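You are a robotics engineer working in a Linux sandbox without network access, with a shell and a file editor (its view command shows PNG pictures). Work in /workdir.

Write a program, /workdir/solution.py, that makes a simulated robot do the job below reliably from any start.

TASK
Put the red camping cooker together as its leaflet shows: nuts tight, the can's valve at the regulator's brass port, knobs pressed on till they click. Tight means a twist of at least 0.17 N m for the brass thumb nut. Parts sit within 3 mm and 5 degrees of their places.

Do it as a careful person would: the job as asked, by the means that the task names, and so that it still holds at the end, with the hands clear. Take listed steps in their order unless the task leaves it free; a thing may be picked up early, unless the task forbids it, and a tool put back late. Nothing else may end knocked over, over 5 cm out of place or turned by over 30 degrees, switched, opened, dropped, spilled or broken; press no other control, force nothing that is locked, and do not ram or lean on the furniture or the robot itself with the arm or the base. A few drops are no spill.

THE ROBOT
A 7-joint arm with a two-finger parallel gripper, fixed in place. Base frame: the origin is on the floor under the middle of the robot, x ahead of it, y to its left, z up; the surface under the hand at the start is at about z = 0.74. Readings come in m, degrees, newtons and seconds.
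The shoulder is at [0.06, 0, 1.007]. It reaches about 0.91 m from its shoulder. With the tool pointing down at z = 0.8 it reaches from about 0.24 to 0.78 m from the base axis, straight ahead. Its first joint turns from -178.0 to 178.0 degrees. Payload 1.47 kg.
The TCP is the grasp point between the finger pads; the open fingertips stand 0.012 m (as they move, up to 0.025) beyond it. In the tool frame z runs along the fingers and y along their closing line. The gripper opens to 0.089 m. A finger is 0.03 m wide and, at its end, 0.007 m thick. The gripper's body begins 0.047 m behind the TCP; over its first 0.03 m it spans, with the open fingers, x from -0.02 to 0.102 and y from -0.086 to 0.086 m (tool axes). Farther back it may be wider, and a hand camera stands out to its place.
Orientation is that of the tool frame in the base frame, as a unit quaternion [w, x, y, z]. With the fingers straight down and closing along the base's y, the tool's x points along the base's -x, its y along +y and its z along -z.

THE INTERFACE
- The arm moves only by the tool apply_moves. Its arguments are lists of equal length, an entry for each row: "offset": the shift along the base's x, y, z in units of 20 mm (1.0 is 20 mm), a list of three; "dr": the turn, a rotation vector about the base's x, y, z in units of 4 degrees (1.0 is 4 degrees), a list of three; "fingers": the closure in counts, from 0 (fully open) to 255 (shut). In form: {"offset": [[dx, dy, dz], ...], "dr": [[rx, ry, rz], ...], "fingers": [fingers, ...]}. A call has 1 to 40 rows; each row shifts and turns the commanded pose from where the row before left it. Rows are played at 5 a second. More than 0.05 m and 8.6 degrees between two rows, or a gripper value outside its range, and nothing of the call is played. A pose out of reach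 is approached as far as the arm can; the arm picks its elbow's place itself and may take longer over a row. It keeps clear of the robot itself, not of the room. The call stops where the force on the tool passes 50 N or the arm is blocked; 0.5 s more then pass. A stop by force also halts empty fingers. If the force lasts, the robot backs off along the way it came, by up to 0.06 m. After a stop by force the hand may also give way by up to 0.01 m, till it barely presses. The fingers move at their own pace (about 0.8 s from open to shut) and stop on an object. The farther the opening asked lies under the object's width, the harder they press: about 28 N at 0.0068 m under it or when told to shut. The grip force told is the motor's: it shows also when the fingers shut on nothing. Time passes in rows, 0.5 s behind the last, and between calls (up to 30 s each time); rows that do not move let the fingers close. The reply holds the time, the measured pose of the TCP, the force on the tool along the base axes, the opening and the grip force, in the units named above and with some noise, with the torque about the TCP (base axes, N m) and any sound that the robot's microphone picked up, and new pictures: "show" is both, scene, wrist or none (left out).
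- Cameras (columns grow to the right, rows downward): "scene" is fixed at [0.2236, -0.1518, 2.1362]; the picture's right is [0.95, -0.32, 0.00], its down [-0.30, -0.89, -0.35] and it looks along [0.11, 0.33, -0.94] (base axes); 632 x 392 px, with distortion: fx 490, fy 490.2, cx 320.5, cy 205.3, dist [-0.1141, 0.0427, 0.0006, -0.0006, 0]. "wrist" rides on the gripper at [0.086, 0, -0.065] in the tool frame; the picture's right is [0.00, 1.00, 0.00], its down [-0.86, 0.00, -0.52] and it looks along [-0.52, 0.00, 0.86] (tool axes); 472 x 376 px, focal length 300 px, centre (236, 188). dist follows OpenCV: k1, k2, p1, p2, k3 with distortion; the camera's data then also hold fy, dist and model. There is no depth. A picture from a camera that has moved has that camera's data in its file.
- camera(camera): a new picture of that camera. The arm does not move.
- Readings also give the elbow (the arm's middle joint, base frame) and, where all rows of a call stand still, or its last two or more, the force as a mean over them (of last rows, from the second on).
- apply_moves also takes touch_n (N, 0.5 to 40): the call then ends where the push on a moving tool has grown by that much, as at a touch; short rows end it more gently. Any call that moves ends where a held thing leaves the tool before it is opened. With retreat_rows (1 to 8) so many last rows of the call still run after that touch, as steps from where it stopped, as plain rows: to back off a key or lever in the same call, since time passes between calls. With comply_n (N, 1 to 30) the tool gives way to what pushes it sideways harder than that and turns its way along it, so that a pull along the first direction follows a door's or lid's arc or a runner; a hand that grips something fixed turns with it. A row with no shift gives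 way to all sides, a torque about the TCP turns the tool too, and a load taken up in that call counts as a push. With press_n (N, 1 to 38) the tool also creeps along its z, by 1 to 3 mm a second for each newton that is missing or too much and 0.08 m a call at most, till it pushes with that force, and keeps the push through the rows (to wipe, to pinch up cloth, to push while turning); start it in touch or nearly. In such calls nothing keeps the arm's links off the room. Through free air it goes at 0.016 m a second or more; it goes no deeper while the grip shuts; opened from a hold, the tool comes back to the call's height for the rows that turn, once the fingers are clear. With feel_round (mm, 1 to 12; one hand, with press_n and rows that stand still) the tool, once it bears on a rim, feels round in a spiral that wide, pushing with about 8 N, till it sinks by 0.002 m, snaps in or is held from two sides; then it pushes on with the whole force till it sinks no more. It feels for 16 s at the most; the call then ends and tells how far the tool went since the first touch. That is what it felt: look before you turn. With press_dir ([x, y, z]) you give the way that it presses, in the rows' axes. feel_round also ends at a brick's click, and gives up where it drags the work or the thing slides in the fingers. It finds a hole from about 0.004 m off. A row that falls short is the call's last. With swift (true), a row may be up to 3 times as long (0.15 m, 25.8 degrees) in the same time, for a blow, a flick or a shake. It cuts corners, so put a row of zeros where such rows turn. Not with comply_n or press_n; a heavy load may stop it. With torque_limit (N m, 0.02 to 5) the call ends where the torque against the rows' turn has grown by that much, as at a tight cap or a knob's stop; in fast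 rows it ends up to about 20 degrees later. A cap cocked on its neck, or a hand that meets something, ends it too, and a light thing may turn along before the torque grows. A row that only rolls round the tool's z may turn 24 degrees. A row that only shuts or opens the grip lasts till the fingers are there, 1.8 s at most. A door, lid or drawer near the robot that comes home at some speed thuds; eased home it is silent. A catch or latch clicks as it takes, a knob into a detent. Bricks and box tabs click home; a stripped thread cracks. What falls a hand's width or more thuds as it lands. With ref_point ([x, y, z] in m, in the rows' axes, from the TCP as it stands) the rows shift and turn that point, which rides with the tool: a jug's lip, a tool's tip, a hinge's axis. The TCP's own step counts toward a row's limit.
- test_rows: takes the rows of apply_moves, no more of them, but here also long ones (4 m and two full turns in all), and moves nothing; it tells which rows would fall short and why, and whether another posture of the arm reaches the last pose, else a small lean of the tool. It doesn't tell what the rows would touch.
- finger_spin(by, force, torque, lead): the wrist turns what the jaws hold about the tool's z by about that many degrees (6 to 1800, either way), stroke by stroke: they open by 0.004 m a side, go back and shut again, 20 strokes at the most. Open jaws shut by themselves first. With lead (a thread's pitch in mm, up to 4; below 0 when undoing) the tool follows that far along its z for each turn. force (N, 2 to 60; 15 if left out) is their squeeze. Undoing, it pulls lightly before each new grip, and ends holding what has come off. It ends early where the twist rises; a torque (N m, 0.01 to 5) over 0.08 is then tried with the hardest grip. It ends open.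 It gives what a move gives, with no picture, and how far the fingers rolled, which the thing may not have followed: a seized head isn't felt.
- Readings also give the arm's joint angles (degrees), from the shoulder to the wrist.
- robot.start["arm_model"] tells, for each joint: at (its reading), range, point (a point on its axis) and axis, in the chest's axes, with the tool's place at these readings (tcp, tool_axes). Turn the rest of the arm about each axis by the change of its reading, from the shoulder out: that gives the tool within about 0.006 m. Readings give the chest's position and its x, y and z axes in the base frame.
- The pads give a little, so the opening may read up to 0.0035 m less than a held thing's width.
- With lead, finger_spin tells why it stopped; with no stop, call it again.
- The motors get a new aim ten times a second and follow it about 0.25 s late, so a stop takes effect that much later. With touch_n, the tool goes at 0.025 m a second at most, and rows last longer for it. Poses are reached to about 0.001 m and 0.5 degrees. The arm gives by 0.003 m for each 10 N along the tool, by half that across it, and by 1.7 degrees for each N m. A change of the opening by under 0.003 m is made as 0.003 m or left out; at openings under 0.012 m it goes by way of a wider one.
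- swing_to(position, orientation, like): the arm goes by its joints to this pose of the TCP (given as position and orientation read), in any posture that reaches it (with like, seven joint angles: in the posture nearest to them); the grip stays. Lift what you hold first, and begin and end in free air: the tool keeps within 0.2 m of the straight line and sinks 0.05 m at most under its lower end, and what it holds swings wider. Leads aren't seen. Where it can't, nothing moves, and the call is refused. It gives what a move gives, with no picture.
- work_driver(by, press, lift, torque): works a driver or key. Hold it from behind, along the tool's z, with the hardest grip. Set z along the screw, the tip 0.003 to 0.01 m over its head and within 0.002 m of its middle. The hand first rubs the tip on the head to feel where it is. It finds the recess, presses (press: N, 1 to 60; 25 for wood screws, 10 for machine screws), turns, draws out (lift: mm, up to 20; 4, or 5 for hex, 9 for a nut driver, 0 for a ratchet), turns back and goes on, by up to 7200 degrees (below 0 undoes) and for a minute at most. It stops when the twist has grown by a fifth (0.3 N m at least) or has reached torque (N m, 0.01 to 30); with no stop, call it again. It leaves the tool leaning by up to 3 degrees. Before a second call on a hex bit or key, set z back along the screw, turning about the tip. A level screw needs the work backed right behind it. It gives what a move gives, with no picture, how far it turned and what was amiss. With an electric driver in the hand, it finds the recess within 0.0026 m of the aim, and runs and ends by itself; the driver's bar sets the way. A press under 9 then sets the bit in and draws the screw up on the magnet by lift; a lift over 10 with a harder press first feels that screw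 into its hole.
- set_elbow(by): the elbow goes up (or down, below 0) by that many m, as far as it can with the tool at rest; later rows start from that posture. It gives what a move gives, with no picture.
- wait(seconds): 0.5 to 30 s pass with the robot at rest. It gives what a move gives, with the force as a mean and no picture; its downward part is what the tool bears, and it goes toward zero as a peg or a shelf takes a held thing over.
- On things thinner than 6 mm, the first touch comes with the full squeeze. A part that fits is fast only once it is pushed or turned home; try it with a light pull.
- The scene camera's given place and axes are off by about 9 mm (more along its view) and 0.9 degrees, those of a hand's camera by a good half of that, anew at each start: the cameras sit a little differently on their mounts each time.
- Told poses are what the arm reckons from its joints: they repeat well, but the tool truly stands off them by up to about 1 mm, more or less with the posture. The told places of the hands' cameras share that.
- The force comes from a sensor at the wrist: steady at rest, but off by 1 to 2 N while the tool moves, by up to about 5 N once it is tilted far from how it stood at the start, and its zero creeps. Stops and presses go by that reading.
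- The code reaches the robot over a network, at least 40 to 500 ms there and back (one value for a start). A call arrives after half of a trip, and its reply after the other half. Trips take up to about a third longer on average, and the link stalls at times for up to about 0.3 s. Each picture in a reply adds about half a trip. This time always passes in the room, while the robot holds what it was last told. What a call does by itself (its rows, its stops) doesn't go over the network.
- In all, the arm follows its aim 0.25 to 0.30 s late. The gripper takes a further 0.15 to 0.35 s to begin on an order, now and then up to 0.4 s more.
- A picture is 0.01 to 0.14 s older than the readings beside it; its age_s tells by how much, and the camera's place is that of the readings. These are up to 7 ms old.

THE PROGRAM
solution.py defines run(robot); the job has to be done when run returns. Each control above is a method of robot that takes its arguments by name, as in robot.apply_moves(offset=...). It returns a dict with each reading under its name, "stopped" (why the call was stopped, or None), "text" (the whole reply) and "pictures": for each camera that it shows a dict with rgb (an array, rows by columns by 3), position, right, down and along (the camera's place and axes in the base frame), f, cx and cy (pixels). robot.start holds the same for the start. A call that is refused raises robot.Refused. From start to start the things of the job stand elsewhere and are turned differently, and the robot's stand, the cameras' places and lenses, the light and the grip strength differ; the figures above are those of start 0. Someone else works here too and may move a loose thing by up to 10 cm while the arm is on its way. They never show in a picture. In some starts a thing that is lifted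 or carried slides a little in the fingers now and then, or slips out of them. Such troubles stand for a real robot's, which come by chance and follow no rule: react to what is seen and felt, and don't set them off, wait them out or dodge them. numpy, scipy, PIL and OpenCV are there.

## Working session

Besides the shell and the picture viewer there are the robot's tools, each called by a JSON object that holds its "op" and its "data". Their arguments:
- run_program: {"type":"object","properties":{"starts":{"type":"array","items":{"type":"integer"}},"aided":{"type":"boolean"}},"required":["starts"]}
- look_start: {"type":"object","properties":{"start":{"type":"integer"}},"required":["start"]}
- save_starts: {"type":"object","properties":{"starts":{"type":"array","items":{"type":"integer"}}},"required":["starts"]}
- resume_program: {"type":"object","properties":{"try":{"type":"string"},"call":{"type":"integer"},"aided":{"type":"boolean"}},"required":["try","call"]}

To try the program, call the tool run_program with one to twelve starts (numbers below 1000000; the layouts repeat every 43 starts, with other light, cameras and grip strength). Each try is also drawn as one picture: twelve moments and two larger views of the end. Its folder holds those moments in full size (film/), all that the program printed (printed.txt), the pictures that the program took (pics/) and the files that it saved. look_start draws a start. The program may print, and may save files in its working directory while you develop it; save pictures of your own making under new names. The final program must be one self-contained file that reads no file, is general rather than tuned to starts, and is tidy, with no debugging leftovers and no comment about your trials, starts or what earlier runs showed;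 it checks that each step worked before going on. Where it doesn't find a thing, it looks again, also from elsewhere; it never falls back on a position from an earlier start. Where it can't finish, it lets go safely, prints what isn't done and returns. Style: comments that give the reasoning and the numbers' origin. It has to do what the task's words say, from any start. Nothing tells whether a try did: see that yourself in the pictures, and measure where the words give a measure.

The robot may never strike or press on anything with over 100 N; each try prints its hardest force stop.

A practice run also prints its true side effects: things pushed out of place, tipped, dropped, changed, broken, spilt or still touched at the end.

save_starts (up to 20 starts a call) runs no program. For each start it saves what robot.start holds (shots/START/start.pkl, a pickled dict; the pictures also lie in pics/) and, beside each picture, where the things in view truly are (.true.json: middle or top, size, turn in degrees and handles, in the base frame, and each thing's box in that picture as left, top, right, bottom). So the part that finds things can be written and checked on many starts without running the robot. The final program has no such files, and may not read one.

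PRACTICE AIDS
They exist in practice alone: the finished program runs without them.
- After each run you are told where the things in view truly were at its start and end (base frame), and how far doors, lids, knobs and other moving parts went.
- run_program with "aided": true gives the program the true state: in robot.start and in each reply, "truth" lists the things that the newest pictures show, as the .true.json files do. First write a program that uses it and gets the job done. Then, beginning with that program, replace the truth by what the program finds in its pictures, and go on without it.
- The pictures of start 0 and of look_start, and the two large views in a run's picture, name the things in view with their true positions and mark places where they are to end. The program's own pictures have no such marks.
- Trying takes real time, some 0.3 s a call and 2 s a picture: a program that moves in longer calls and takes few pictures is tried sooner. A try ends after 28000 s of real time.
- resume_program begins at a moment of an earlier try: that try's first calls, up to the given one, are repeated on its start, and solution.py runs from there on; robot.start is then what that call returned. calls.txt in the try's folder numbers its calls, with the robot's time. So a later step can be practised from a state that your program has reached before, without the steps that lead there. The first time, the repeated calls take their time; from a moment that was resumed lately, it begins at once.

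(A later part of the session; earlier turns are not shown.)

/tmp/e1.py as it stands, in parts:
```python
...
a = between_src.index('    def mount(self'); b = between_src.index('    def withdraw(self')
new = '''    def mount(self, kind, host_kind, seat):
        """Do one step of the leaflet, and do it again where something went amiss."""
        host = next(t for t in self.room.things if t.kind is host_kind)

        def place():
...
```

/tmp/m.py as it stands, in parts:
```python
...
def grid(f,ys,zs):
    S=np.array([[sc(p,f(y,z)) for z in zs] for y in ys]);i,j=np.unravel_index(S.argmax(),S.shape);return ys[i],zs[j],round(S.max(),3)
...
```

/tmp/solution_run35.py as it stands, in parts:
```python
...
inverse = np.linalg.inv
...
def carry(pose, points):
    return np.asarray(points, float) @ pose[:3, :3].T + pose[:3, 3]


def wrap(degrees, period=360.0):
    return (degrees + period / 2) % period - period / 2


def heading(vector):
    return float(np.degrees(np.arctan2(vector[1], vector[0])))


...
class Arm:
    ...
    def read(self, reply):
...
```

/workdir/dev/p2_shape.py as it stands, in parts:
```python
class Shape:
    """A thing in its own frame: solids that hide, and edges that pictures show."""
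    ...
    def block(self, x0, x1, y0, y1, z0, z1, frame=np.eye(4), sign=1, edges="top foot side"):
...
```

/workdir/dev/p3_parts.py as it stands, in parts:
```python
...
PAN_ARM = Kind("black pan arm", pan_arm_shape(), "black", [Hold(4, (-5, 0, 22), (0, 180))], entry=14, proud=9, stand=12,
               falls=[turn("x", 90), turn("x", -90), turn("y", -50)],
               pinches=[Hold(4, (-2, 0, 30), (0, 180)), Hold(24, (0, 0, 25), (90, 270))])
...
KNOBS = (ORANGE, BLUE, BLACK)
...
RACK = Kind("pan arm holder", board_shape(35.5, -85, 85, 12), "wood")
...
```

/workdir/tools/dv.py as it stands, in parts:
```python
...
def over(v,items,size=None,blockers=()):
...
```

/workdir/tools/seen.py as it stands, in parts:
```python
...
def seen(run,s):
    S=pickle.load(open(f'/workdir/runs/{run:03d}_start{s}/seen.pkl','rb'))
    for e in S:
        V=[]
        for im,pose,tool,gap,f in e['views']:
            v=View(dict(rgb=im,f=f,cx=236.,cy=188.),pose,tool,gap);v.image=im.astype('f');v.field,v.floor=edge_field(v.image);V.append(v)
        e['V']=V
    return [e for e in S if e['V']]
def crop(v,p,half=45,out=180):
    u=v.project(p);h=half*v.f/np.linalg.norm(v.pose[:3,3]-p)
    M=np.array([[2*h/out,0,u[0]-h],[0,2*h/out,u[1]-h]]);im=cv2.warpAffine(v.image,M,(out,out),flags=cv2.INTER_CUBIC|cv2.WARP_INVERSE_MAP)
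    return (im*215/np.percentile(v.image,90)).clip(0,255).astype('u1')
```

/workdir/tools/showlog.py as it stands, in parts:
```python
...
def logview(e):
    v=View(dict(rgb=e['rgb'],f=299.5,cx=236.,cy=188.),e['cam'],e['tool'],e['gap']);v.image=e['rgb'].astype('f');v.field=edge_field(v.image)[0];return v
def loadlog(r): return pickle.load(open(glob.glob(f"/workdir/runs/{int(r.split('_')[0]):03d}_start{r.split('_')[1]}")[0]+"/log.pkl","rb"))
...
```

```bash
cd /workdir && cat dev/p9_work.py dev/x_dev.py dev/x_drop3.py; cat tools/reh.py
```

```text
# ---------------------------------------------------------------- the work

TOUCH = 6.0                 # N; well over the force reading's error in motion, too little to shift a grip
TRIES = 6                   # for each step


class Fitter(Scout):
    """Takes the parts and fits them."""

    def __init__(self, robot):
        super().__init__(robot)
        self.pick, self.origin = None, None     # the latest Grip, and where its thing stood

    def holding(self):
        """Whether the opening is still the held thing's width; the pads give by up to 3.5 mm."""
        return -min(4, 0.6 * self.pick.width) < self.arm.gap - self.pick.width < 3

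    def follow(self, view):
        """See how the held thing has moved in the fingers.  A pan arm, seen edge-on, does not show it."""
        thing, kind = self.held, self.held.kind
        thing.pose = view.tool @ self.grip
        if not self.holding():
            raise Trouble(f"the {kind.name} is no longer in the fingers")
        note("arm in hand", self, view)
        if kind is PAN_ARM:
            return
        # Any part may slide down.  Big ones also swing about the pads, and big round ones twist between them.
        pads = view.tool @ shift(0, 0, tip_depth(self.pick.width) - 6)
        swing, twist = 8 * (kind.shape.radius > 40), 8 * (kind in (GUARD, DRIP_PLATE))
        poses = [raised(pads @ turn("z", a) @ turn("y", b) @ inverse(pads) @ thing.pose, rise)
                 for a in span(twist, 1) for b in span(swing, 2) for rise in span(14, 1)]
        spread = np.array([0.7, 0.4, 0.7, 2 * (kind is GUARD), swing / 8, twist / 4])
        pose, found = fit([view], kind.shape, best_of([view], kind.shape, poses), spread, (), pads, (5, 4, 3, 2, 1.5, 1.5))
        note("held", thing, pose, found, [view], ())
        self.grip = inverse(view.tool) @ pose

    def take(self, thing, pick, least):
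        """Look, go down round the thing, look again, close and lift; least is the share of edges to be found."""
        arm, kind, views = self.arm, thing.kind, []
        self.pick = pick
        arm.fingers(wide(pick.width))
        if kind is PAN_ARM:
            # From the grip it is seen edge-on, which leaves its place along its length open.
            across = heading(thing.pose[:3, 1])
            views = self.close_up(carry(thing.pose, kind.middle), (across, across + 180))
        self.travel(raised(thing.pose @ pick.hand, HOVER), pick.swivel)
        thing.lost = True
        views.append(arm.look())
        if self.refit(thing, views, 6, level(2, 2, 0.5)) < least:
            raise Trouble(f"the {kind.name} is not where it was")
        for height in (HOVER - 12, 6, 0):
            goal = thing.pose @ pick.hand
            if arm.move(raised(goal, height), step=5 if height else 1.5, still=1, touch_n=TOUCH):
                note("met", arm.tool[2, 3] - goal[2, 3])
                if arm.tool[2, 3] > goal[2, 3] + 2:
                    raise Trouble(f"the fingers met something on the way down to the {kind.name}")
                arm.move(raised(arm.tool, 0.7))     # they have only touched the table
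        views.append(arm.look())
        if self.in_sight(thing, views[-1]) and self.refit(thing, views[-1:], 0, level(0.3, 0.3)) < 0.3:
            raise Trouble(f"the {kind.name} has moved away")
        self.refit(thing, views, 0, level(1, 1, 0.7))
        arm.fingers(max(0, pick.width - 9))         # 7 mm under the width gives the full 28 N
        if not self.holding():
            raise Trouble(f"the fingers did not close on the {kind.name}")
        # The jaws centre the thing and square its faces; only the plate's round collar keeps its turn.
        off = unscrew(inverse(arm.tool) @ thing.pose @ pick.hand) * (kind is not GUARD, 0, 1, 0, 1, kind is DRIP_PLATE)
        self.held, self.grip, self.origin = thing, screw(off) @ inverse(pick.hand), thing.pose
        thing.lost = False
        note("grip", self)
        # No part weighs near 12 N, so a greater pull means that it is caught.
        if arm.move(raised(arm.tool, HOVER), step=5, touch_n=12):
            note("lift", arm.reply["stopped"])
            self.let_go()
            thing.lost = True
            raise Trouble(f"the {kind.name} did not come up")

    def bring(self, place, put, on_cooker):
        """Bring the held thing just over place(), which moves as the cooker is refitted; gives the tool's goal."""
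        arm, kind = self.arm, self.held.kind
        same = min(kind.alike, key=lambda s: np.abs(s @ inverse(self.grip) - put.hand)[:3, :3].sum())

        def goal():
            return place() @ same @ inverse(self.grip)

        self.travel(raised(goal(), kind.entry + 28), put.swivel)
        for height in (10, 3):
            view = arm.look()
            self.follow(view)
            if on_cooker:
                self.refit_cooker([view])
            if arm.move(raised(goal(), kind.entry + height), step=5, still=1, touch_n=TOUCH):
                note("early", arm.tool[2, 3] - goal()[2, 3], arm.reply["stopped"])
                break
        return goal()

    def proud(self, goal):
        """How far the held thing is still over its place."""
        if not self.holding():
            raise Trouble(f"the {self.held.kind.name} is no longer in the fingers")
        return self.arm.tool[2, 3] - goal[2, 3]

    def lower(self, goal):
        """Go down till the held thing touches."""
        self.arm.move(raised(goal, -3), step=1.2, touch_n=TOUCH)
        note("lowered", self.arm.tool[:3, 3] - goal[:3, 3], self.arm.force, (self.arm.reply["stopped"] or "")[:60])
        return self.proud(goal)

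    def push(self, goal, **feeling):
        """Push the held thing down lightly."""
        self.arm.move(still=4, press_n=10, press_dir=[0, 0, -1], **feeling)
        note("felt" if feeling else "pushed", self.arm.tool[:3, 3] - goal[:3, 3], self.arm.force, self.arm.reply["stopped"])
        return self.proud(goal)

    def let_go(self):
        thing, arm = self.held, self.arm
        thing.pose, self.held = arm.tool @ self.grip, None
        arm.fingers(max(arm.gap, loose(self.pick.width)))
        if lean_of(arm.tool) > 25:                  # slanted fingers may stand under an overhang
            arm.move(arm.tool @ shift(0, 0, -12), step=4)
        arm.move(raised(arm.tool, HOVER), step=8, still=1)

    def set_down(self, spot, put):
        thing = self.held
        self.lower(self.bring(lambda: spot, put, False))
        self.let_go()
        thing.pose = spot

    def fetch(self, kind, seat, least):
        """Get a part of this kind into the hand, held as its seat needs it; gives the Grip to put it with."""
        for _ in range(6):
            thing = self.seek(kind)
            pick, put, spot = self.room.way(thing, seat)
            note("way", kind.name, round(lean_of(thing.pose @ pick.hand)), round(lean_of(put.hand)), pick.cost, put.cost, spot is not None)
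            thing.tried += [pick.hand, put.hand]
            fallen = thing.pose[2, 2] < 0.9
            self.take(thing, pick, least)
            if spot is None:
                return put
            self.set_down(spot, put)
            thing.lost = fallen             # it may have rolled or toppled, or have lain the other way round
        raise Trouble(f"the {kind.name} cannot be held as its place needs it")

    def screw_down(self):
        """Turn the nut down its stud, some 7 turns of 1 mm, till the twist is well over the 0.17 N m asked for.

        With one turn to a call the strokes keep to the middle of the wrist's range.  More would
        drive the wrist to its limit, and the elbow ever farther aside.
        """
        arm = self.arm
        for _ in range(14):
            stopped = arm.read(self.robot.finger_spin(by=360, force=15, torque=0.25, lead=1.0))
            note("spin", arm.tool[2, 3], stopped, arm.reply.get("heard"), arm.reply.get("fingers rolled"), arm.joints[[2, 6]])
            if stopped and "torque" in stopped:
                return True
            if abs(arm.joints[2]) > 45:
                arm.read(self.robot.set_elbow(by=0.2))
        return False

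    def press_home(self, knob):
        """Press on the knob with the shut fingertips, harder and harder, till it clicks.

        Pushed by its sides it would slide through the pads.  Push fits take up to 35 N.  Of
        leaning fingers the low corner goes on its middle, or they would cock it on its stem.
        """
        arm = self.arm
        top = carry(knob.pose, (0, 0, knob.kind.shape.points[:, 2].max()))
        arm.fingers(0)
        corner = np.clip(-160 * arm.tool[2, 0], -14, 14)
        goal = shift(top - carry(arm.tool, (corner, 0, tip_depth(0)))) @ arm.tool
        arm.move(raised(goal, 8), step=8, still=1, touch_n=TOUCH)
        arm.move(goal, step=1.2, touch_n=TOUCH)
        note("on knob", arm.tool[:3, 3] - goal[:3, 3], arm.force, (arm.reply["stopped"] or "")[:20])
        for force in (*range(8, 39, 3), 38, 38):
            if not arm.clicked:
                # The arm bends outward as it presses, by some 0.5 mm for each newton that it then drags sideways.
                arm.move(shift(0.4 * arm.force * (1, 1, 0)) @ arm.tool, still=5, press_n=force, press_dir=[0, 0, -1])
                note("press", force, arm.tool[:3, 3] - goal[:3, 3], arm.force, arm.reply["stopped"], arm.reply.get("heard"))
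        arm.move(raised(goal, 25), step=8)
        arm.fingers(loose(self.pick.width))

    def fit_in(self, place, put):
        """Put the held part in its place, let go only once it is down, and make it fast if it is to be."""
        arm, thing, kind = self.arm, self.held, self.held.kind
        arm.clicked = False
        for _ in range(3):
            goal = self.bring(place, put, True)
            # A snug part only needs a push; feeling round with it would drag the cooker along.
            if any(way(goal) < kind.proud for way in (self.lower, self.push, partial(self.push, feel_round=3))):
                break
            arm.move(raised(goal, kind.entry + 20), step=8)
        else:
            raise Trouble(f"the {kind.name} does not go into its place")
        # A nut that has been turned or a knob that has clicked would lift the cooker if it were taken again.
        thing.mounted = kind is NUT
        tight = kind is not NUT or self.screw_down()
        self.let_go()
        thing.pose = place()
        if not tight:
            raise Trouble(f"a {kind.name} does not get tight")
        if kind in KNOBS:
            if not arm.clicked:
                self.press_home(thing)
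            if not arm.clicked:
                raise Trouble(f"the {kind.name} does not click")
            thing.mounted = True

    def check(self, thing, place):
        """See the part at its place, from two sides, and from more while there is doubt.

        The limits leave a margin to the task's 3 mm and 5 degrees for the error of the fit.
        """
        kind, views = thing.kind, [self.arm.look()]
        side = heading(views[0].pose[:3, 3] - thing.pose[:3, 3])
        for sides in ((90, -90), (-90, 180), (45, 135, -45, -135)):
            views += self.close_up(carry(place(), kind.middle), [side + s for s in sides])
            thing.pose = place()
            self.refit_cooker(views, thing)
            thing.pose = place()
            found = self.refit(thing, views, 3, np.full(6, 1.5))
            off = shift(-kind.middle) @ inverse(place()) @ thing.pose @ shift(kind.middle)
            note("sits", kind.name, unscrew(off), found)
            if found > 0.48 and np.linalg.norm(off[:3, 3]) < 2.4 and lean_of(off) < 4:
                thing.mounted = True
                return
        thing.lost = found <= 0.48
        raise Trouble(f"the {kind.name} does not sit right")

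    def free_hand(self):
        """After a mishap: lift the hand clear, and put what it still holds back where it came from."""
        arm, thing = self.arm, self.held
        arm.move(still=3)                           # empty fingers take a moment to close
        if thing and not self.holding():
            thing.pose, thing.lost, self.held = arm.tool @ self.grip, True, None
            note("DROPPED", self, thing)
        if not self.held:
            arm.fingers(loose(arm.gap))
        if arm.tool[2, 3] < TABLE + 170:
            arm.move(raised(arm.tool, HOVER), step=8, still=1)
        if self.held:
            self.set_down(self.origin, self.pick)

    def mount(self, kind, host_kind, seat):
        """Do one step of the leaflet, and do it again where something went amiss."""
        host, thing = next(t for t in self.room.things if t.kind is host_kind), None

        def place():
            return host.pose @ seat

        for attempt in range(TRIES):
            try:
                if attempt:
                    self.free_hand()
                if self.cooker.lost:
                    self.refind_cooker()
                put = self.fetch(kind, place(), max(0.38, 0.52 - 0.07 * attempt))
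                thing = self.held
                self.fit_in(place, put)
                self.check(thing, place)
                return
            except Trouble as trouble:
                note("TROUBLE", trouble)
                if isinstance(trouble, Stuck) or (thing and thing.mounted) or attempt == TRIES - 1:
                    raise

    def withdraw(self):
        """Leave the hand empty and clear.  What cannot be put back is lowered onto whatever is under it."""
        arm = self.arm
        try:
            self.free_hand()
        except Trouble:
            if self.held:
                arm.move(raised(arm.tool, TABLE - arm.tool[2, 3]), step=5, touch_n=TOUCH)
                self.let_go()
        self.travel(arm.forward(folded(arm.joints[0], arm.joints[6])[None])[0][0])


def run(robot):
    fitter, done = Fitter(robot), 0
    note("job", fitter)
    try:
        fitter.survey()
        for step in STEPS:
            fitter.mount(*step)
            done += 1
        print("The cooker is put together.")
    except Trouble as trouble:
        print(f"Stopped because {trouble}. Not done:", ", ".join(kind.name for kind, _, _ in STEPS[done:]))
    try:
        fitter.withdraw()
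    except Trouble as trouble:
        print(f"The hand could not be drawn back: {trouble}")
    note("end")


# ---- development only
import pickle, time
np.set_printoptions(precision=1, suppress=True, linewidth=200)
LOG, JOB, TRUTH = [], [], [[]]
def say(*a):
    with open('notes.txt', 'a') as f: print(*a, file=f)
KINDS = {k.name: k for k in (COOKER, BURNER, DRIP_PLATE, NUT, FLAME_RING, BURNER_TOP, GUARD, PAN_ARM, REGULATOR, CAN, COVER, ORANGE, BLUE, BLACK, LEAFLET, RACK, CAN_REST)}
MID = {COOKER: (0, 0, 44.5), BURNER: (0, 0, 27.1), DRIP_PLATE: (0, 0, 8.5), NUT: (0, 0, 11), FLAME_RING: (0, 0, 9.6), BURNER_TOP: (0, 0, 8.5), GUARD: (0, 0, 14), PAN_ARM: (-15.5, 0, 22),
       REGULATOR: (0, 2, 27), CAN: (0, 0, CAN_R), COVER: (0, 0, 13), ORANGE: (0, 0, 8.5), BLUE: (0, 0, 12), BLACK: (0, 0, 10)}
def vs_truth(kind, pose):
    c = [t for t in TRUTH[0] if t['name'] == kind.name]
    if not c or kind not in MID: return ''
    m = carry(pose, MID[kind]); t = min(c, key=lambda t: np.linalg.norm(1000 * np.array(t['centre']) - m))
    return f"T{1000 * np.array(t['centre']) - m} tilt{t.get('tilt')}/{lean_of(pose):.0f}" + ('' if kind.alike is ROUND else f" yaw{wrap(t['yaw'] - heading(pose[:3, 0]), 180):.0f}")
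def note(what, *a):
    if what == "job":
        JOB.append(a[0]); robot = a[0].robot; cam = robot.camera
        def camera(**k):
            r = cam(**k); TRUTH[0] = r.get('truth') or []; return r
        try: robot.camera = camera
        except Exception as e: say('no spy', e)
        return
    if what == "heard" and not a[0]: return
    if what == "views":
        pickle.dump(dict(views=[(v.image.clip(0, 255).astype('u1'), v.pose, v.tool, v.gap, v.f) for v in a[0]], table=JOB[0].room.table, cooker=JOB[0].cooker.pose, truth=TRUTH[0]), open('views.pkl', 'wb')); return
    if what == "arm in hand":
        f, v = a
        if f.held.kind is not PAN_ARM: return
        what, a = "held", (f.held, v.tool @ f.grip, 0, [v], ())
    if what == "grip":
        f = a[0]; v = f.arm.look(); what, a = "held", (f.held, v.tool @ f.grip, 0, [v], ())
    if what == "DROPPED":
        f, th = a; v = f.arm.look(); LOG.append(dict(what='drop', name=th.kind.name, before=th.pose, pose=th.pose, found=0, rgb=v.image.clip(0, 255).astype('u1'), cam=v.pose, tool=v.tool, gap=v.gap, truth=TRUTH[0], things=[]))
        a = (th.kind.name, th.pose[:3, 3], vs_truth(th.kind, th.pose)); save_log()
    t = f"t={JOB[0].arm.reply['t']:.0f}" if JOB else ''
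    if what == "end": say(t, 'cpu', time.process_time()); save_log()
    elif what == "found": say(f"  found {a[0].name} {a[1][:3, 3]} m={a[2]:.2f}", vs_truth(a[0], a[1]))
    elif what in ("refit", "held"):
        thing, pose, found, views, blockers = a[:5]
        d = np.r_[pose[:3, 3] - thing.pose[:3, 3], unscrew(pose @ inverse(thing.pose))[3:]]
        say(f"  [{len(LOG)}] {t} {what} {thing.kind.name} d={d} f={found:.2f} gap={JOB[0].arm.gap:.1f}", vs_truth(thing.kind, pose), *(f'{x:.2f}' if np.isscalar(x) else x for x in a[5:]))
        v = views[-1]
        LOG.append(dict(what=what, name=thing.kind.name, before=thing.pose.copy(), pose=pose.copy(), found=found, rgb=v.image.clip(0, 255).astype('u1'), cam=v.pose, tool=v.tool, gap=v.gap, truth=TRUTH[0],
                        things=[(t.kind.name, t.pose.copy()) for t in JOB[0].room.things if t is not thing]))
    else:
        say(" ", t, what, *(f'{x:.2f}' if isinstance(x, float) else x for x in a))
def save_log():
    pickle.dump(LOG, open("log.pkl", "wb"))
_take, _check = Fitter.take, Fitter.check
DUE, RNG = [0], []
def take(self, thing, pick, least):
    _take(self, thing, pick, least)
    arm, rng = self.arm, RNG[0]
    if DUE[0] and thing.pose[2, 2] > 0.9:
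        DUE[0] -= 1
        h = rng.choice([-18, -12, -5, 30, 65]); a = rng.uniform(0, 6.28); d = np.array([np.cos(a), np.sin(a), 0]) * rng.uniform(0, 0.15)
        big = thing.kind in (DRIP_PLATE, GUARD, COVER, CAN, PAN_ARM)
        tilt = rng.uniform(-4, 4) if big else rng.uniform(-14, 14)
        goal = raised(arm.tool, h) @ turn("y", tilt)
        if arm.solve([goal], arm.joints[2])[1][0] > 0 and self.room.clearance(arm.solve([goal], arm.joints[2])[0][0], arm.gap, self.room.cloud(thing)) > 4: arm.move(goal, step=8)
        c = round(255 * (1 - arm.opening / OPEN)); o = round(255 * (1 - loose(self.pick.width) / OPEN))
        arm.read(self.robot.apply_moves(offset=[(d * (not big) + (0, 0, 0.1)).tolist()] * 5, dr=[[0, 0, 0]] * 5, fingers=[c] + [o] * 4))
        note("TESTDROP", thing.kind.name, 45 + h, tilt)
        raise Trouble("TEST DROP")
Fitter.take = take
Fitter.screw_down = lambda self: True
def check(self, thing, place):
    if thing.kind is NUT: thing.mounted = True
    else: _check(self, thing, place)
Fitter.check = check
def vs_truth(kind, pose):
    c = [t for t in TRUTH[0] if t['name'] == kind.name]
    if not c or kind not in MID: return ''
    m = carry(pose, MID[kind]); t = min(c, key=lambda t: np.linalg.norm(1000 * np.array(t['centre']) - m))
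    return f"T{1000 * np.array(t['centre']) - m} tilt{t.get('tilt')}/{np.degrees(np.arccos(np.clip(pose[2, 2], -1, 1))):.0f}"
_identify = Scout.identify
SEEN = []
def identify(self, views, kinds, *a, **k):
    if k.get('fallen'):
        SEEN.append(dict(kind=kinds[0].name, t=self.arm.reply['t'], area=a, table=self.room.table, truth=TRUTH[0], things=[(t.kind.name, t.pose.copy(), t.mounted, t.lost) for t in self.room.things],
                         views=[(v.image.clip(0, 255).astype('u1'), v.pose, v.tool, v.gap, v.f) for v in views] if a else []))
        pickle.dump(SEEN, open('seen.pkl', 'wb'))
    return _identify(self, views, kinds, *a, **k)
Scout.identify = identify
Scout.comb = lambda self, _c=Scout.comb: _c(self) if self.arm.reply['t'] < 200 else []
_ov = Scout.overview
Scout.overview = lambda self: _ov(self) if self.arm.reply['t'] < 200 else []
def run(robot):
    f = Fitter(robot); note("job", f); f.survey(); RNG.append(np.random.default_rng(int(f.cooker.pose[0, 3] * 10))); failed = []
    for i, step in enumerate(STEPS):
        DUE[0] = int(step[0] not in (DRIP_PLATE, GUARD, COVER))
        try: f.mount(*step)
        except Trouble as e:
            note("FAILED", step[0].name, e); failed.append(step[0].name.split()[-1])
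            for t in f.room.things:
                if t.kind is step[0] and (t.lost or t.pose[2, 2] < 0.9): t.kind = Kind("junk", t.kind.shape); t.lost = False; KINDS['junk'] = t.kind
            try: f.free_hand()
            except Trouble: break
    print("failed:", failed); note("end")
"""kinematic rehearsal of the whole job: reh.py seed first last [move]"""
exec(open('/workdir/tools/lay.py').read())
EV=[];VERB=False
def note(w,*a):
    if w=="TROUBLE": EV.append(str(a[0]))
    if w=="way" and a[-1]: EV.append('stop:'+a[0].split()[-1])
class V: pass
class SimArm(Arm):
    def move(s,goal=None,step=25,still=0,**o):
        s.gap=s.opening
        if goal is not None:
            q,m=s.solve([goal],s.joints[2])
            if m[0]<-8: EV.append(f'REACH{m[0]:.0f}')
            if m[0]>-90: s.joints=q[0]
            s.tool=goal.copy(); s.probe([s.joints],False)
    def probe(s,qs,swing):
        j=s.job;cloud=j.room.cloud(j.held) if swing else np.zeros((0,3));load=j.held and swing and (j.held.kind.shape,j.grip)
        c=min(j.room.clearance(q,s.gap,cloud,load or None) for q in qs)
        if VERB: print('  ',j.now and j.now.name,'swing' if swing else 'move',bool(j.held),qs[-1].round(),carry(inverse(j.room.table),s.forward(qs[-1][None])[0][0][:3,3]).round(),round(c,1))
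        if c<(1 if swing else -1): EV.append(f'CLOSE{"s" if swing else "m"}{c:.0f}:{j.now.name.split()[-1] if j.now else ""}')
    def swing(s,q):
        s.probe(np.linspace(s.joints,q,12)[1:],True); s.joints=q; s.tool=s.forward(q[None])[0][0]; s.n+=1
    def look(s):
        v=V();v.tool=s.tool;v.pose=s.tool@MOUNT;return v
class Sim(Fitter):
    now=None
    def holding(s): s.arm.gap=s.pick.width; return True
    def follow(s,v): s.held.pose=v.tool@s.grip
    def refit(s,thing,views,*a):
        if thing.kind is PAN_ARM and thing.lost and len(views)==1 and a[0]: EV.append('1view:take')
        return 1
    def check(s,thing,place):
        views=[s.arm.look()];side=heading(views[0].pose[:3,3]-thing.pose[:3,3])
        if not s.close_up(carry(place(),thing.kind.middle),[side+x for x in (90,-90)]): EV.append('noview:'+thing.kind.name)
        thing.mounted=True
    def in_sight(s,*a): return False
    def refit_cooker(s,*a): pass
    def lower(s,goal): s.arm.move(goal); s.arm.clicked=True; return 0
    def screw_down(s): return True
    def seek(s,kind):
        t=[t for t in s.room.things if t.kind is kind and not t.mounted][0];t.lost=False;return t
def free_spot(th,tp,thing,rng,gen,gap):
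    for _ in range(500):
        p=gen();l=carry(inverse(tp),p[:3,3]);r=thing.kind.shape.radius
        if abs(l[0])>446-r or abs(l[1])>346-r or np.hypot(*p[:2,3])<250: continue
        pts=np.vstack([carry(t.pose,t.kind.shape.skin) for t in th if t is not thing])
        if cKDTree(pts[:,:2]).query(carry(p,thing.kind.shape.skin)[:,:2])[0].min()>gap: return p
    return thing.pose
def dropped(th,tp,t,rng):
    k=t.kind;rests=[np.eye(4)]*(k is not PAN_ARM)+[k.lying(f) for f in k.falls]*2
    tree=cKDTree(np.vstack([carry(o.pose,o.kind.shape.skin) for o in th if o is not t])[:,:2])
    for _ in range(300):
        rest=rests[rng.integers(len(rests))];a=rng.uniform(0,360);best=None
        for d in np.arange(0,rng.uniform(10,150),2):
            p=upright(*t.pose[:2,3],TABLE,a)@shift(0,d,0)@rest;l=carry(inverse(tp),p[:3,3])
            ok=tree.query(carry(p,k.shape.skin)[:,:2])[0].min()>2.5 and abs(l[0])<435 and abs(l[1])<335
            if ok: best=p
            elif best is not None: break
        if best is not None: return best
def rehearse(n,seed,moved,only=None):
    rng=np.random.default_rng(1000*seed+n);th,tp=layout(n);EV.clear()
    for k in (BLACK,ORANGE,BLUE):
        if not any(t.kind is k for t in th):
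            t=Thing(k,np.eye(4));t.pose=free_spot(th,tp,t,rng,lambda:tp@shift(rng.uniform(280,435),rng.uniform(-310,70),0),35);th.append(t)
    f=Sim(FakeRobot(n));f.arm.__class__=SimArm;f.arm.job=f;f.arm.n=0;f.room.things=sorted(th,key=lambda t:t.kind is not COOKER);f.room.set_table(tp)
    f.cooker=f.room.things[0];f.cooker.mounted=True;f.arm.swing(folded(heading(f.cooker.pose[:3,3]),0));EV.clear()
    for st in STEPS:
        f.now=st[0]
        due=[t for t in f.room.things if t.kind is st[0] and not t.mounted]
        if not due: continue
        if only and st[0] not in only: due[0].pose=[h for h in th if h.kind is st[1]][0].pose@st[2];due[0].mounted=True;continue
        if moved=='drop':
            t=f.seek(st[0]);t.pose=dropped(f.room.things,tp,t,rng);f.first=t.pose;EV.append('n')
        elif moved and st[0] not in (PAN_ARM,CAN):
            t=f.seek(st[0])
            def gen():
                a=rng.uniform(0,6.28);return shift(rng.uniform(50,100)*np.array([np.cos(a),np.sin(a),0]))@t.pose
            t.pose=free_spot(f.room.things,tp,t,rng,gen,15)
        try: f.mount(*st)
        except Trouble as e:
            t=f.seek(st[0]);EV.append(f'FAILED {st[0].name} at {carry(inverse(tp),t.pose[:3,3])[:2].round()} r={np.hypot(*t.pose[:2,3]):.0f} tilt={np.degrees(np.arccos(t.pose[2,2].clip(-1,1))):.0f}')
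            f.held=None;t.pose=[h for h in th if h.kind is st[1]][0].pose@st[2];t.mounted=True
            q=folded(heading(f.cooker.pose[:3,3]),0);f.arm.joints=q;f.arm.tool=f.arm.forward(q[None])[0][0]
    f.now=None
    try: f.withdraw()
    except Trouble as e: EV.append('WITHDRAW '+str(e))
    return f
if __name__=='__main__':
    import collections
    seed,a,b=map(int,sys.argv[1:4])
    for n in range(a,b):
        t=time.time();f=rehearse(n,seed,len(sys.argv)>4 and sys.argv[4],[globals()[k] for k in sys.argv[5:]])
        if EV: print(n,f'{time.time()-t:.0f}s',dict(collections.Counter(EV)),flush=True)
```

```bash
cd /workdir && cat tools/lay.py tools/dv.py tools/seen.py tools/rp.py tools/sum.sh tools/drops.sh tools/showlog.py; (OMP_NUM_THREADS=1 python3 tools/reh.py 1 0 22 move > /tmp/reh_a.txt 2>&1 &) ; (OMP_NUM_THREADS=1 python3 tools/reh.py 1 22 43 move > /tmp/reh_b.txt 2>&1 &)
```

```text
exec(open('/workdir/tools/sv.py').read());exec(open('/workdir/dev/x_dev.py').read())
def layout_table(n):
    f='/workdir/dev/tb43.pkl';TB=pickle.load(open(f,'rb')) if os.path.exists(f) else {}
    if n not in TB:
        r=FakeRobot(n);p=r.start['pictures']['scene'];v=View(p,camera_pose(p));T=truths(n)
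        c=[t for t in T if t['name']==COOKER.name][0];cp=upright(*(1000*np.array(c['centre'][:2])),TABLE,c['yaw'])
        q,_=sharpen([v],COOKER,cp,40);off=shift(cp[:3,3]-q[:3,3])
        sq=c['centre'][1]<.2;best=None
        for y in ((-180,-130,-80,-30,20,70,120) if sq else range(-150,151,50)):
            g=upright(585,y,TABLE,-90) if sq else upright(541,429,TABLE,-45)@shift(y,0,0)
            P=nearby(inverse(off)@g,60,3,(-1,0,1));s=sweep([v],TABLE_TOP.shape,P)
            if best is None or s.max()>best[0]: best=(s.max(),off@P[s.argmax()],g)
        TB[n]=upright(*best[1][:2,3],TABLE,-90 if sq else -45);pickle.dump(TB,open(f,'wb'))
    return TB[n]
def layout(n):
    things=[]
    for t in truths(n):
        if t['name'] not in KINDS: continue
        k=KINDS[t['name']];p=upright(1000*t['centre'][0],1000*t['centre'][1],TABLE+k.stand,t['yaw'])
        if k is PAN_ARM: p=p@shift(15.5,0,0)
        if k is REGULATOR: p=p@shift(0,-2,0)
        things.append(Thing(k,p))
    a=[t.pose for t in things if t.kind is PAN_ARM]
    if len(a)==4: things.append(Thing(RACK,upright(*np.mean([(p@shift(-15.5,0,0))[:2,3] for p in a],0),TABLE,heading(a[0][:3,0]))))
    things+=[Thing(CAN_REST,raised(t.pose,-6)) for t in things if t.kind is CAN]
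    tp=layout_table(n);things.append(Thing(LEAFLET,tp@shift(-10,135,0)))
    return things,tp
def staged(n,upto=None):
    th,tp=layout(n);room=Room(Arm(FakeRobot(n)));room.things=th
    room.set_table(tp)
    for kind,host,seat in STEPS:
        c=[t for t in th if t.kind is kind and not t.mounted]
        if not c: continue
        t=c[0];S=[h for h in th if h.kind is host][0].pose@seat
        if kind is upto: return room,t,S,tp
        t.pose=S;t.mounted=True
import sys,pickle,time,glob,json;sys.path.insert(0,'/workdir/tools')
from lg import grid,zoom
import os
for _f in sorted(glob.glob('/workdir/dev/p?_*.py')): exec(compile(open(_f).read(),_f,'exec'))
class FakeRobot:
    def __init__(s,n): s.start=pickle.load(open(f'/workdir/shots/{n}/start.pkl','rb'))
def oview(o,mount):
    p=o['pictures']['wrist'];tool=shift(1000*np.array(o['position']));tool[:3,:3]=camera_pose(p)[:3,:3]@MOUNT[:3,:3].T
    v=View(p,tool@mount,tool,1000*o['finger_gap']);v.tag=o.get('tag');return v
def over(v,items,size=None,blockers=()):
    "items: (shape,pose[,colour]); size: crop around first item to this many px"
    box=[0,0,v.image.shape[1],v.image.shape[0]];s=1
    if size:
        uv=v.project(carry(items[0][1],items[0][0].points));c=(uv.min(0)+uv.max(0))/2;h=(uv.max(0)-uv.min(0)).max()/2*1.15+10;s=size/(2*h);box=[c[0]-h,c[1]-h,c[0]+h,c[1]+h]
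    M=np.array([[s,0,-box[0]*s],[0,s,-box[1]*s]],float)
    im=cv2.warpAffine(v.image,M,(int((box[2]-box[0])*s),int((box[3]-box[1])*s)),flags=cv2.INTER_CUBIC).clip(0,255).astype('u1')
    for it in items:
        P,_=v.edges(it[0],it[1],blockers)
        for u in (v.project(carry(it[1],P))-box[:2])*s:
            cv2.circle(im,(int(u[0]*16),int(u[1]*16)),12,it[2] if len(it)>2 else (0,255,255),-1,cv2.LINE_AA,4)
    return im
np.set_printoptions(precision=2,suppress=True,linewidth=160)
exec(open('/workdir/tools/lay.py').read())
from PIL import Image
def seen(run,s):
    S=pickle.load(open(f'/workdir/runs/{run:03d}_start{s}/seen.pkl','rb'))
    for e in S:
        V=[]
        for im,pose,tool,gap,f in e['views']:
            v=View(dict(rgb=im,f=f,cx=236.,cy=188.),pose,tool,gap);v.image=im.astype('f');v.field,v.floor=edge_field(v.image);V.append(v)
        e['V']=V
    return [e for e in S if e['V']]
def crop(v,p,half=45,out=180):
    u=v.project(p);h=half*v.f/np.linalg.norm(v.pose[:3,3]-p)
    M=np.array([[2*h/out,0,u[0]-h],[0,2*h/out,u[1]-h]]);im=cv2.warpAffine(v.image,M,(out,out),flags=cv2.INTER_CUBIC|cv2.WARP_INVERSE_MAP)
    return (im*215/np.percentile(v.image,90)).clip(0,255).astype('u1')
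exec(open('/workdir/tools/dv.py').read());exec(open('/workdir/dev/x_dev.py').read())
import re
def rebuild(run,start,i):
    d=f'/workdir/runs/{run:03d}_start{start}'
    log=pickle.load(open(d+'/log.pkl','rb'));e=log[i]
    txt=open(d+'/notes.txt').read()
    tb=np.array(re.search(r' table \[(.*?)\]',txt)[1].split(),float)
    arm=Arm(FakeRobot(start%43));room=Room(arm);room.set_table(screw(tb))
    room.things=[Thing(KINDS[n],p) for n,p in e['things']]
    th=Thing(KINDS[e['name']],e['pose'])
    if th.kind is COOKER: room.things.insert(0,th)
    else: room.things.append(th)
    arm.tool=e['tool'];arm.gap=e['gap']
    return room,th,e
#!/bin/bash
# sum.sh RUN: unusual events per start
for d in /workdir/runs/$(printf %03d $1)_start*; do echo "== ${d##*_} $(tail -1 $d/notes.txt) minfound $(grep ' sits ' $d/notes.txt | awk '{print $NF}' | sort | head -1)"; grep -E "TROUBLE|SEATED|early|DROPPED|SHIFTED" $d/notes.txt | sed -E 's/ +/ /g; s/-0\. /0. /g; s/; the commanded pose is now the measured one//; s/stopped in row [0-9]+: //' | cut -c1-${2:-130} | head -${3:-8}; done
#!/bin/bash
# drops.sh RUN START [pattern]: what followed each deliberate drop
awk '/TESTDROP/{p=1} p' /workdir/runs/$(printf %03d $1)_start$2/notes.txt | grep -E "TESTDROP|TROUBLE|FAILED|  found|DROPPED" | grep -vE "TEST DROP|holder" | sed -E 's/ +/ /g; s/-0\. /0. /g; s/; the commanded.*//; s/(brass|black|gas|slim|red|the|thumb|spark|lock) //g; s/ and put it in its place//; s/(found [a-z ]*) \[[^]]*\]/\1/' | grep -E "${3:-.}" | grep -v FAILED.*not.found | cut -c1-90 | tr '\n' '|' | sed 's/| t=[0-9]* TESTDROP/\n*/g; s/t=[0-9]* TROUBLE/!/g'; echo
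"showlog RUN i,j,.. [size] [cols]: overlays of logged fits -> v/a.png"
exec(open('/workdir/tools/dv.py').read());exec(open('/workdir/dev/x_dev.py').read())
def logview(e):
    v=View(dict(rgb=e['rgb'],f=299.5,cx=236.,cy=188.),e['cam'],e['tool'],e['gap']);v.image=e['rgb'].astype('f');v.field=edge_field(v.image)[0];return v
def loadlog(r): return pickle.load(open(glob.glob(f"/workdir/runs/{int(r.split('_')[0]):03d}_start{r.split('_')[1]}")[0]+"/log.pkl","rb"))
if __name__=='__main__':
    L=loadlog(sys.argv[1]);ids=[]
    for t in sys.argv[2].split(','): ids+=list(range(int(t.split('-')[0]),int(t.split('-')[-1])+1))
    size=int(sys.argv[3]) if len(sys.argv)>3 else 300
    ims=[over(logview(L[i]),[(KINDS[L[i]['name']].shape,L[i]['pose'])],size or None,[(KINDS[n].shape,p) for n,p in L[i]['things']] if L[i]['what']!='held' else ()) for i in ids]
    grid(ims,'/workdir/v/a.png',int(sys.argv[4]) if len(sys.argv)>4 else 5,[f"{i} {L[i]['what']} {L[i]['found']:.2f}" for i in ids])
```

```bash
cd /workdir && cat > /tmp/pa.py <<'E'
exec(open('/workdir/tools/seen.py').read())
ims=[];lab=[]
for s in (47,48,49,51,52,53):
    for i,e in enumerate(seen(36,s)):
        if e['kind']!=PAN_ARM.name: continue
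        rack=[p for n,p,m,l in e['things'] if n==RACK.name][0]
        T=[t for t in e['truth'] if t['name']==PAN_ARM.name]
        loc=[(carry(inverse(rack),1000*np.array(t['centre'])).round().tolist(),t.get('tilt'),round(wrap(t['yaw']-heading(rack[:3,0])))) for t in T]
        loc=[l for l in loc if l[0][2]<80]
        print(s,i,round(e['t']),loc)
        for v in e['V'][1:2]:
            ims.append(crop(v,carry(rack,(0,0,25)),110,260));lab.append(f'{s} {i}')
grid(ims,'/workdir/v/a.png',6,lab)
E
python3 /tmp/pa.py
```

```text
48 7 896 [([-6.0, -63.0, 35.0], 14, -1), ([-2.0, -22.0, 34.0], 0, -1), ([-3.0, 21.0, 34.0], 0, -1), ([-2.0, 63.0, 34.0], 0, -1)]
48 8 984 [([-3.0, -20.0, 34.0], 0, 0), ([-3.0, 22.0, 34.0], 0, 0), ([-3.0, 64.0, 34.0], 0, 0)]
48 9 1046 [([-7.0, -21.0, 35.0], 14, 1), ([-3.0, 22.0, 34.0], 0, 1), ([-3.0, 64.0, 34.0], 0, 1)]
48 10 1136 [([-4.0, 22.0, 34.0], 0, 0), ([-3.0, 64.0, 34.0], 0, 0)]
48 11 1200 [([-7.0, 22.0, 23.0], 51, 0), ([-3.0, 64.0, 34.0], 0, 0)]
49 7 813 [([-3.0, -64.0, 33.0], 8, 0), ([-2.0, -22.0, 34.0], 0, 0), ([-1.0, 20.0, 34.0], 0, 0), ([-1.0, 62.0, 34.0], 0, 0)]
49 8 908 [([-7.0, -21.0, 23.0], 51, -1), ([-4.0, 20.0, 34.0], 0, 0), ([-4.0, 62.0, 34.0], 0, 0)]
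49 9 1000 [([-7.0, -21.0, 23.0], 51, -2), ([-3.0, 63.0, 34.0], 0, -1)]
51 5 1139 []
52 7 957 [([-5.0, -63.0, 35.0], 12, 0), ([-2.0, -21.0, 34.0], 0, 0), ([-3.0, 21.0, 34.0], 0, 0), ([-1.0, 62.0, 34.0], 0, 0)]
52 8 1078 [([-5.0, -22.0, 34.0], 0, 0), ([-5.0, 21.0, 34.0], 0, 0), ([-5.0, 62.0, 34.0], 0, 0)]
52 9 1199 [([-0.0, 21.0, 41.0], 13, 0), ([-4.0, 63.0, 34.0], 0, 0)]
52 10 1295 [([-6.0, 63.0, 34.0], 0, 0)]
52 11 1394 [([-82.0, -133.0, 2.0], 90, -46)]
52 12 1934 [([-522.0, -53.0, 22.0], 180, 15)]
```

View /workdir/v/a.png

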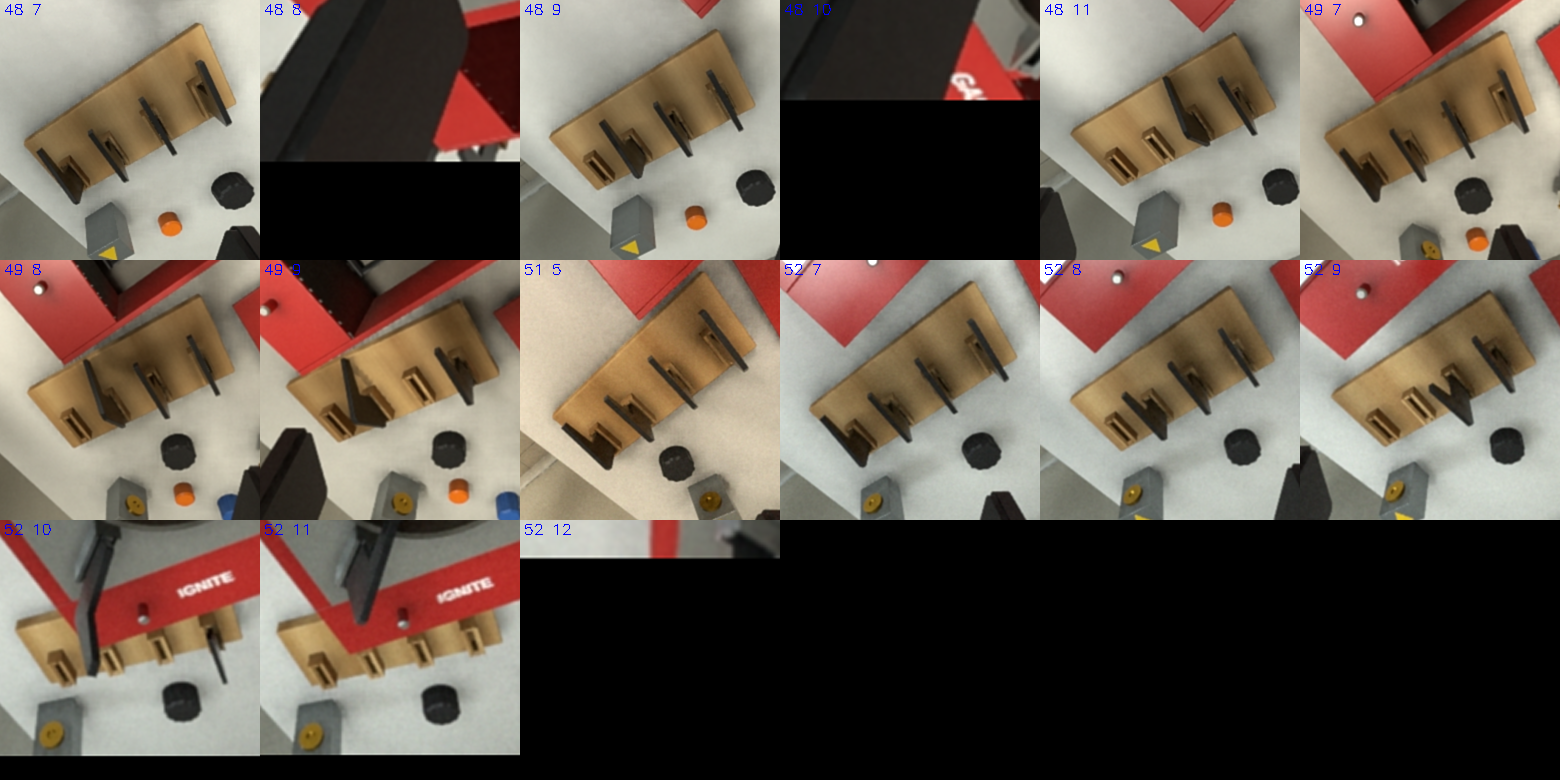

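```bash
cd /workdir && cat > /tmp/kn.py <<'E'
exec(open('/workdir/tools/seen.py').read())
exec(open('/workdir/tools/showlog.py').read().split("if __name__")[0].split('\n',2)[2])
ims=[];lab=[]
for s in (47,48,49,51,52,53):
    L=loadlog(f'36_{s}');last=None
    for i,e in enumerate(L):
        if e['what']!='refit' or e['name'] not in [k.name for k in KNOBS]: continue
        T=[t for t in e['truth'] if t['name']==e['name']]
        if not T or (T[0].get('tilt') or 0)<30: continue
        key=(e['name'],T[0].get('tilt'),tuple(np.round(T[0]['centre'],2)))
        if key==last: continue
        last=key;v=logview(e)
        ims.append(crop(v,1000*np.array(T[0]['centre']),26,150));lab.append(f"{s} {i} {T[0].get('tilt')}")
print(len(ims));grid(ims[:30],'/workdir/v/a.png',10,lab[:30])
E
python3 /tmp/kn.py; cat /tmp/reh_a.txt /tmp/reh_b.txt
```

```text
3
1 35s {'there is no room to take the red bay cover and put it in its place': 1, 'FAILED red bay cover at [328. 132.] r=845 tilt=0': 1}
2 36s {'stop:nut': 1}
24 44s {'stop:regulator': 1}
```

View /workdir/v/a.png

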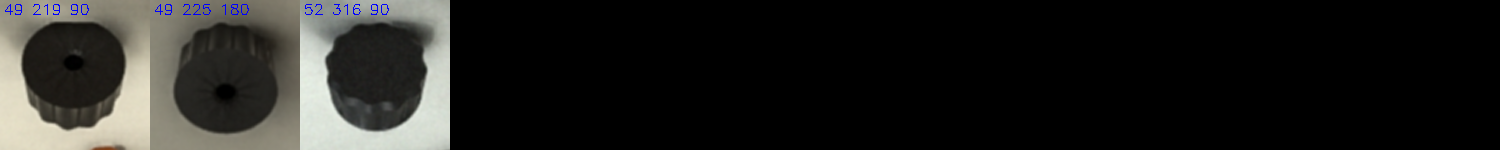

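```bash
cd /workdir && cat tools/sub.py && cat > /tmp/rk.py <<'E'
exec(open('/workdir/tools/seen.py').read())
exec(open('/workdir/tools/showlog.py').read().split("if __name__")[0].split('\n',2)[2])
ims=[]
for s in (75,76,79):
    L=loadlog(f'35_{s}')
    E=[e for e in L if e['what']=='refit' and e['name']==PAN_ARM.name and e['pose'][2,3]<770]
    e=E[-3];v=logview(e);arms=[x['pose'] for x in E[2::3]]
    sh=Shape(1.5)
    sh.block(-16.5,16.5,-6.4,6.4,0,14)
    ims.append(over(v,[(sh,p) for p in arms[::-1][1:3]]+[(PAN_ARM.shape,e['pose'],(255,0,0))],480))
grid(ims,'/workdir/v/a.png',3,['']*3)
E
python3 /tmp/rk.py
```

```text
def sub(p,a,b):
    p='/workdir/dev/'+p;s=open(p).read();assert s.count(a)==1,(p,a,s.count(a));open(p,'w').write(s.replace(a,b))
def between(p,a,b,new):
    "replace from a up to (not including) b"
    p='/workdir/dev/'+p;s=open(p).read();assert s.count(a)==1,(p,a,s.count(a));i=s.index(a);j=s.index(b,i+1) if b else len(s);open(p,'w').write(s[:i]+new+s[j:])
```

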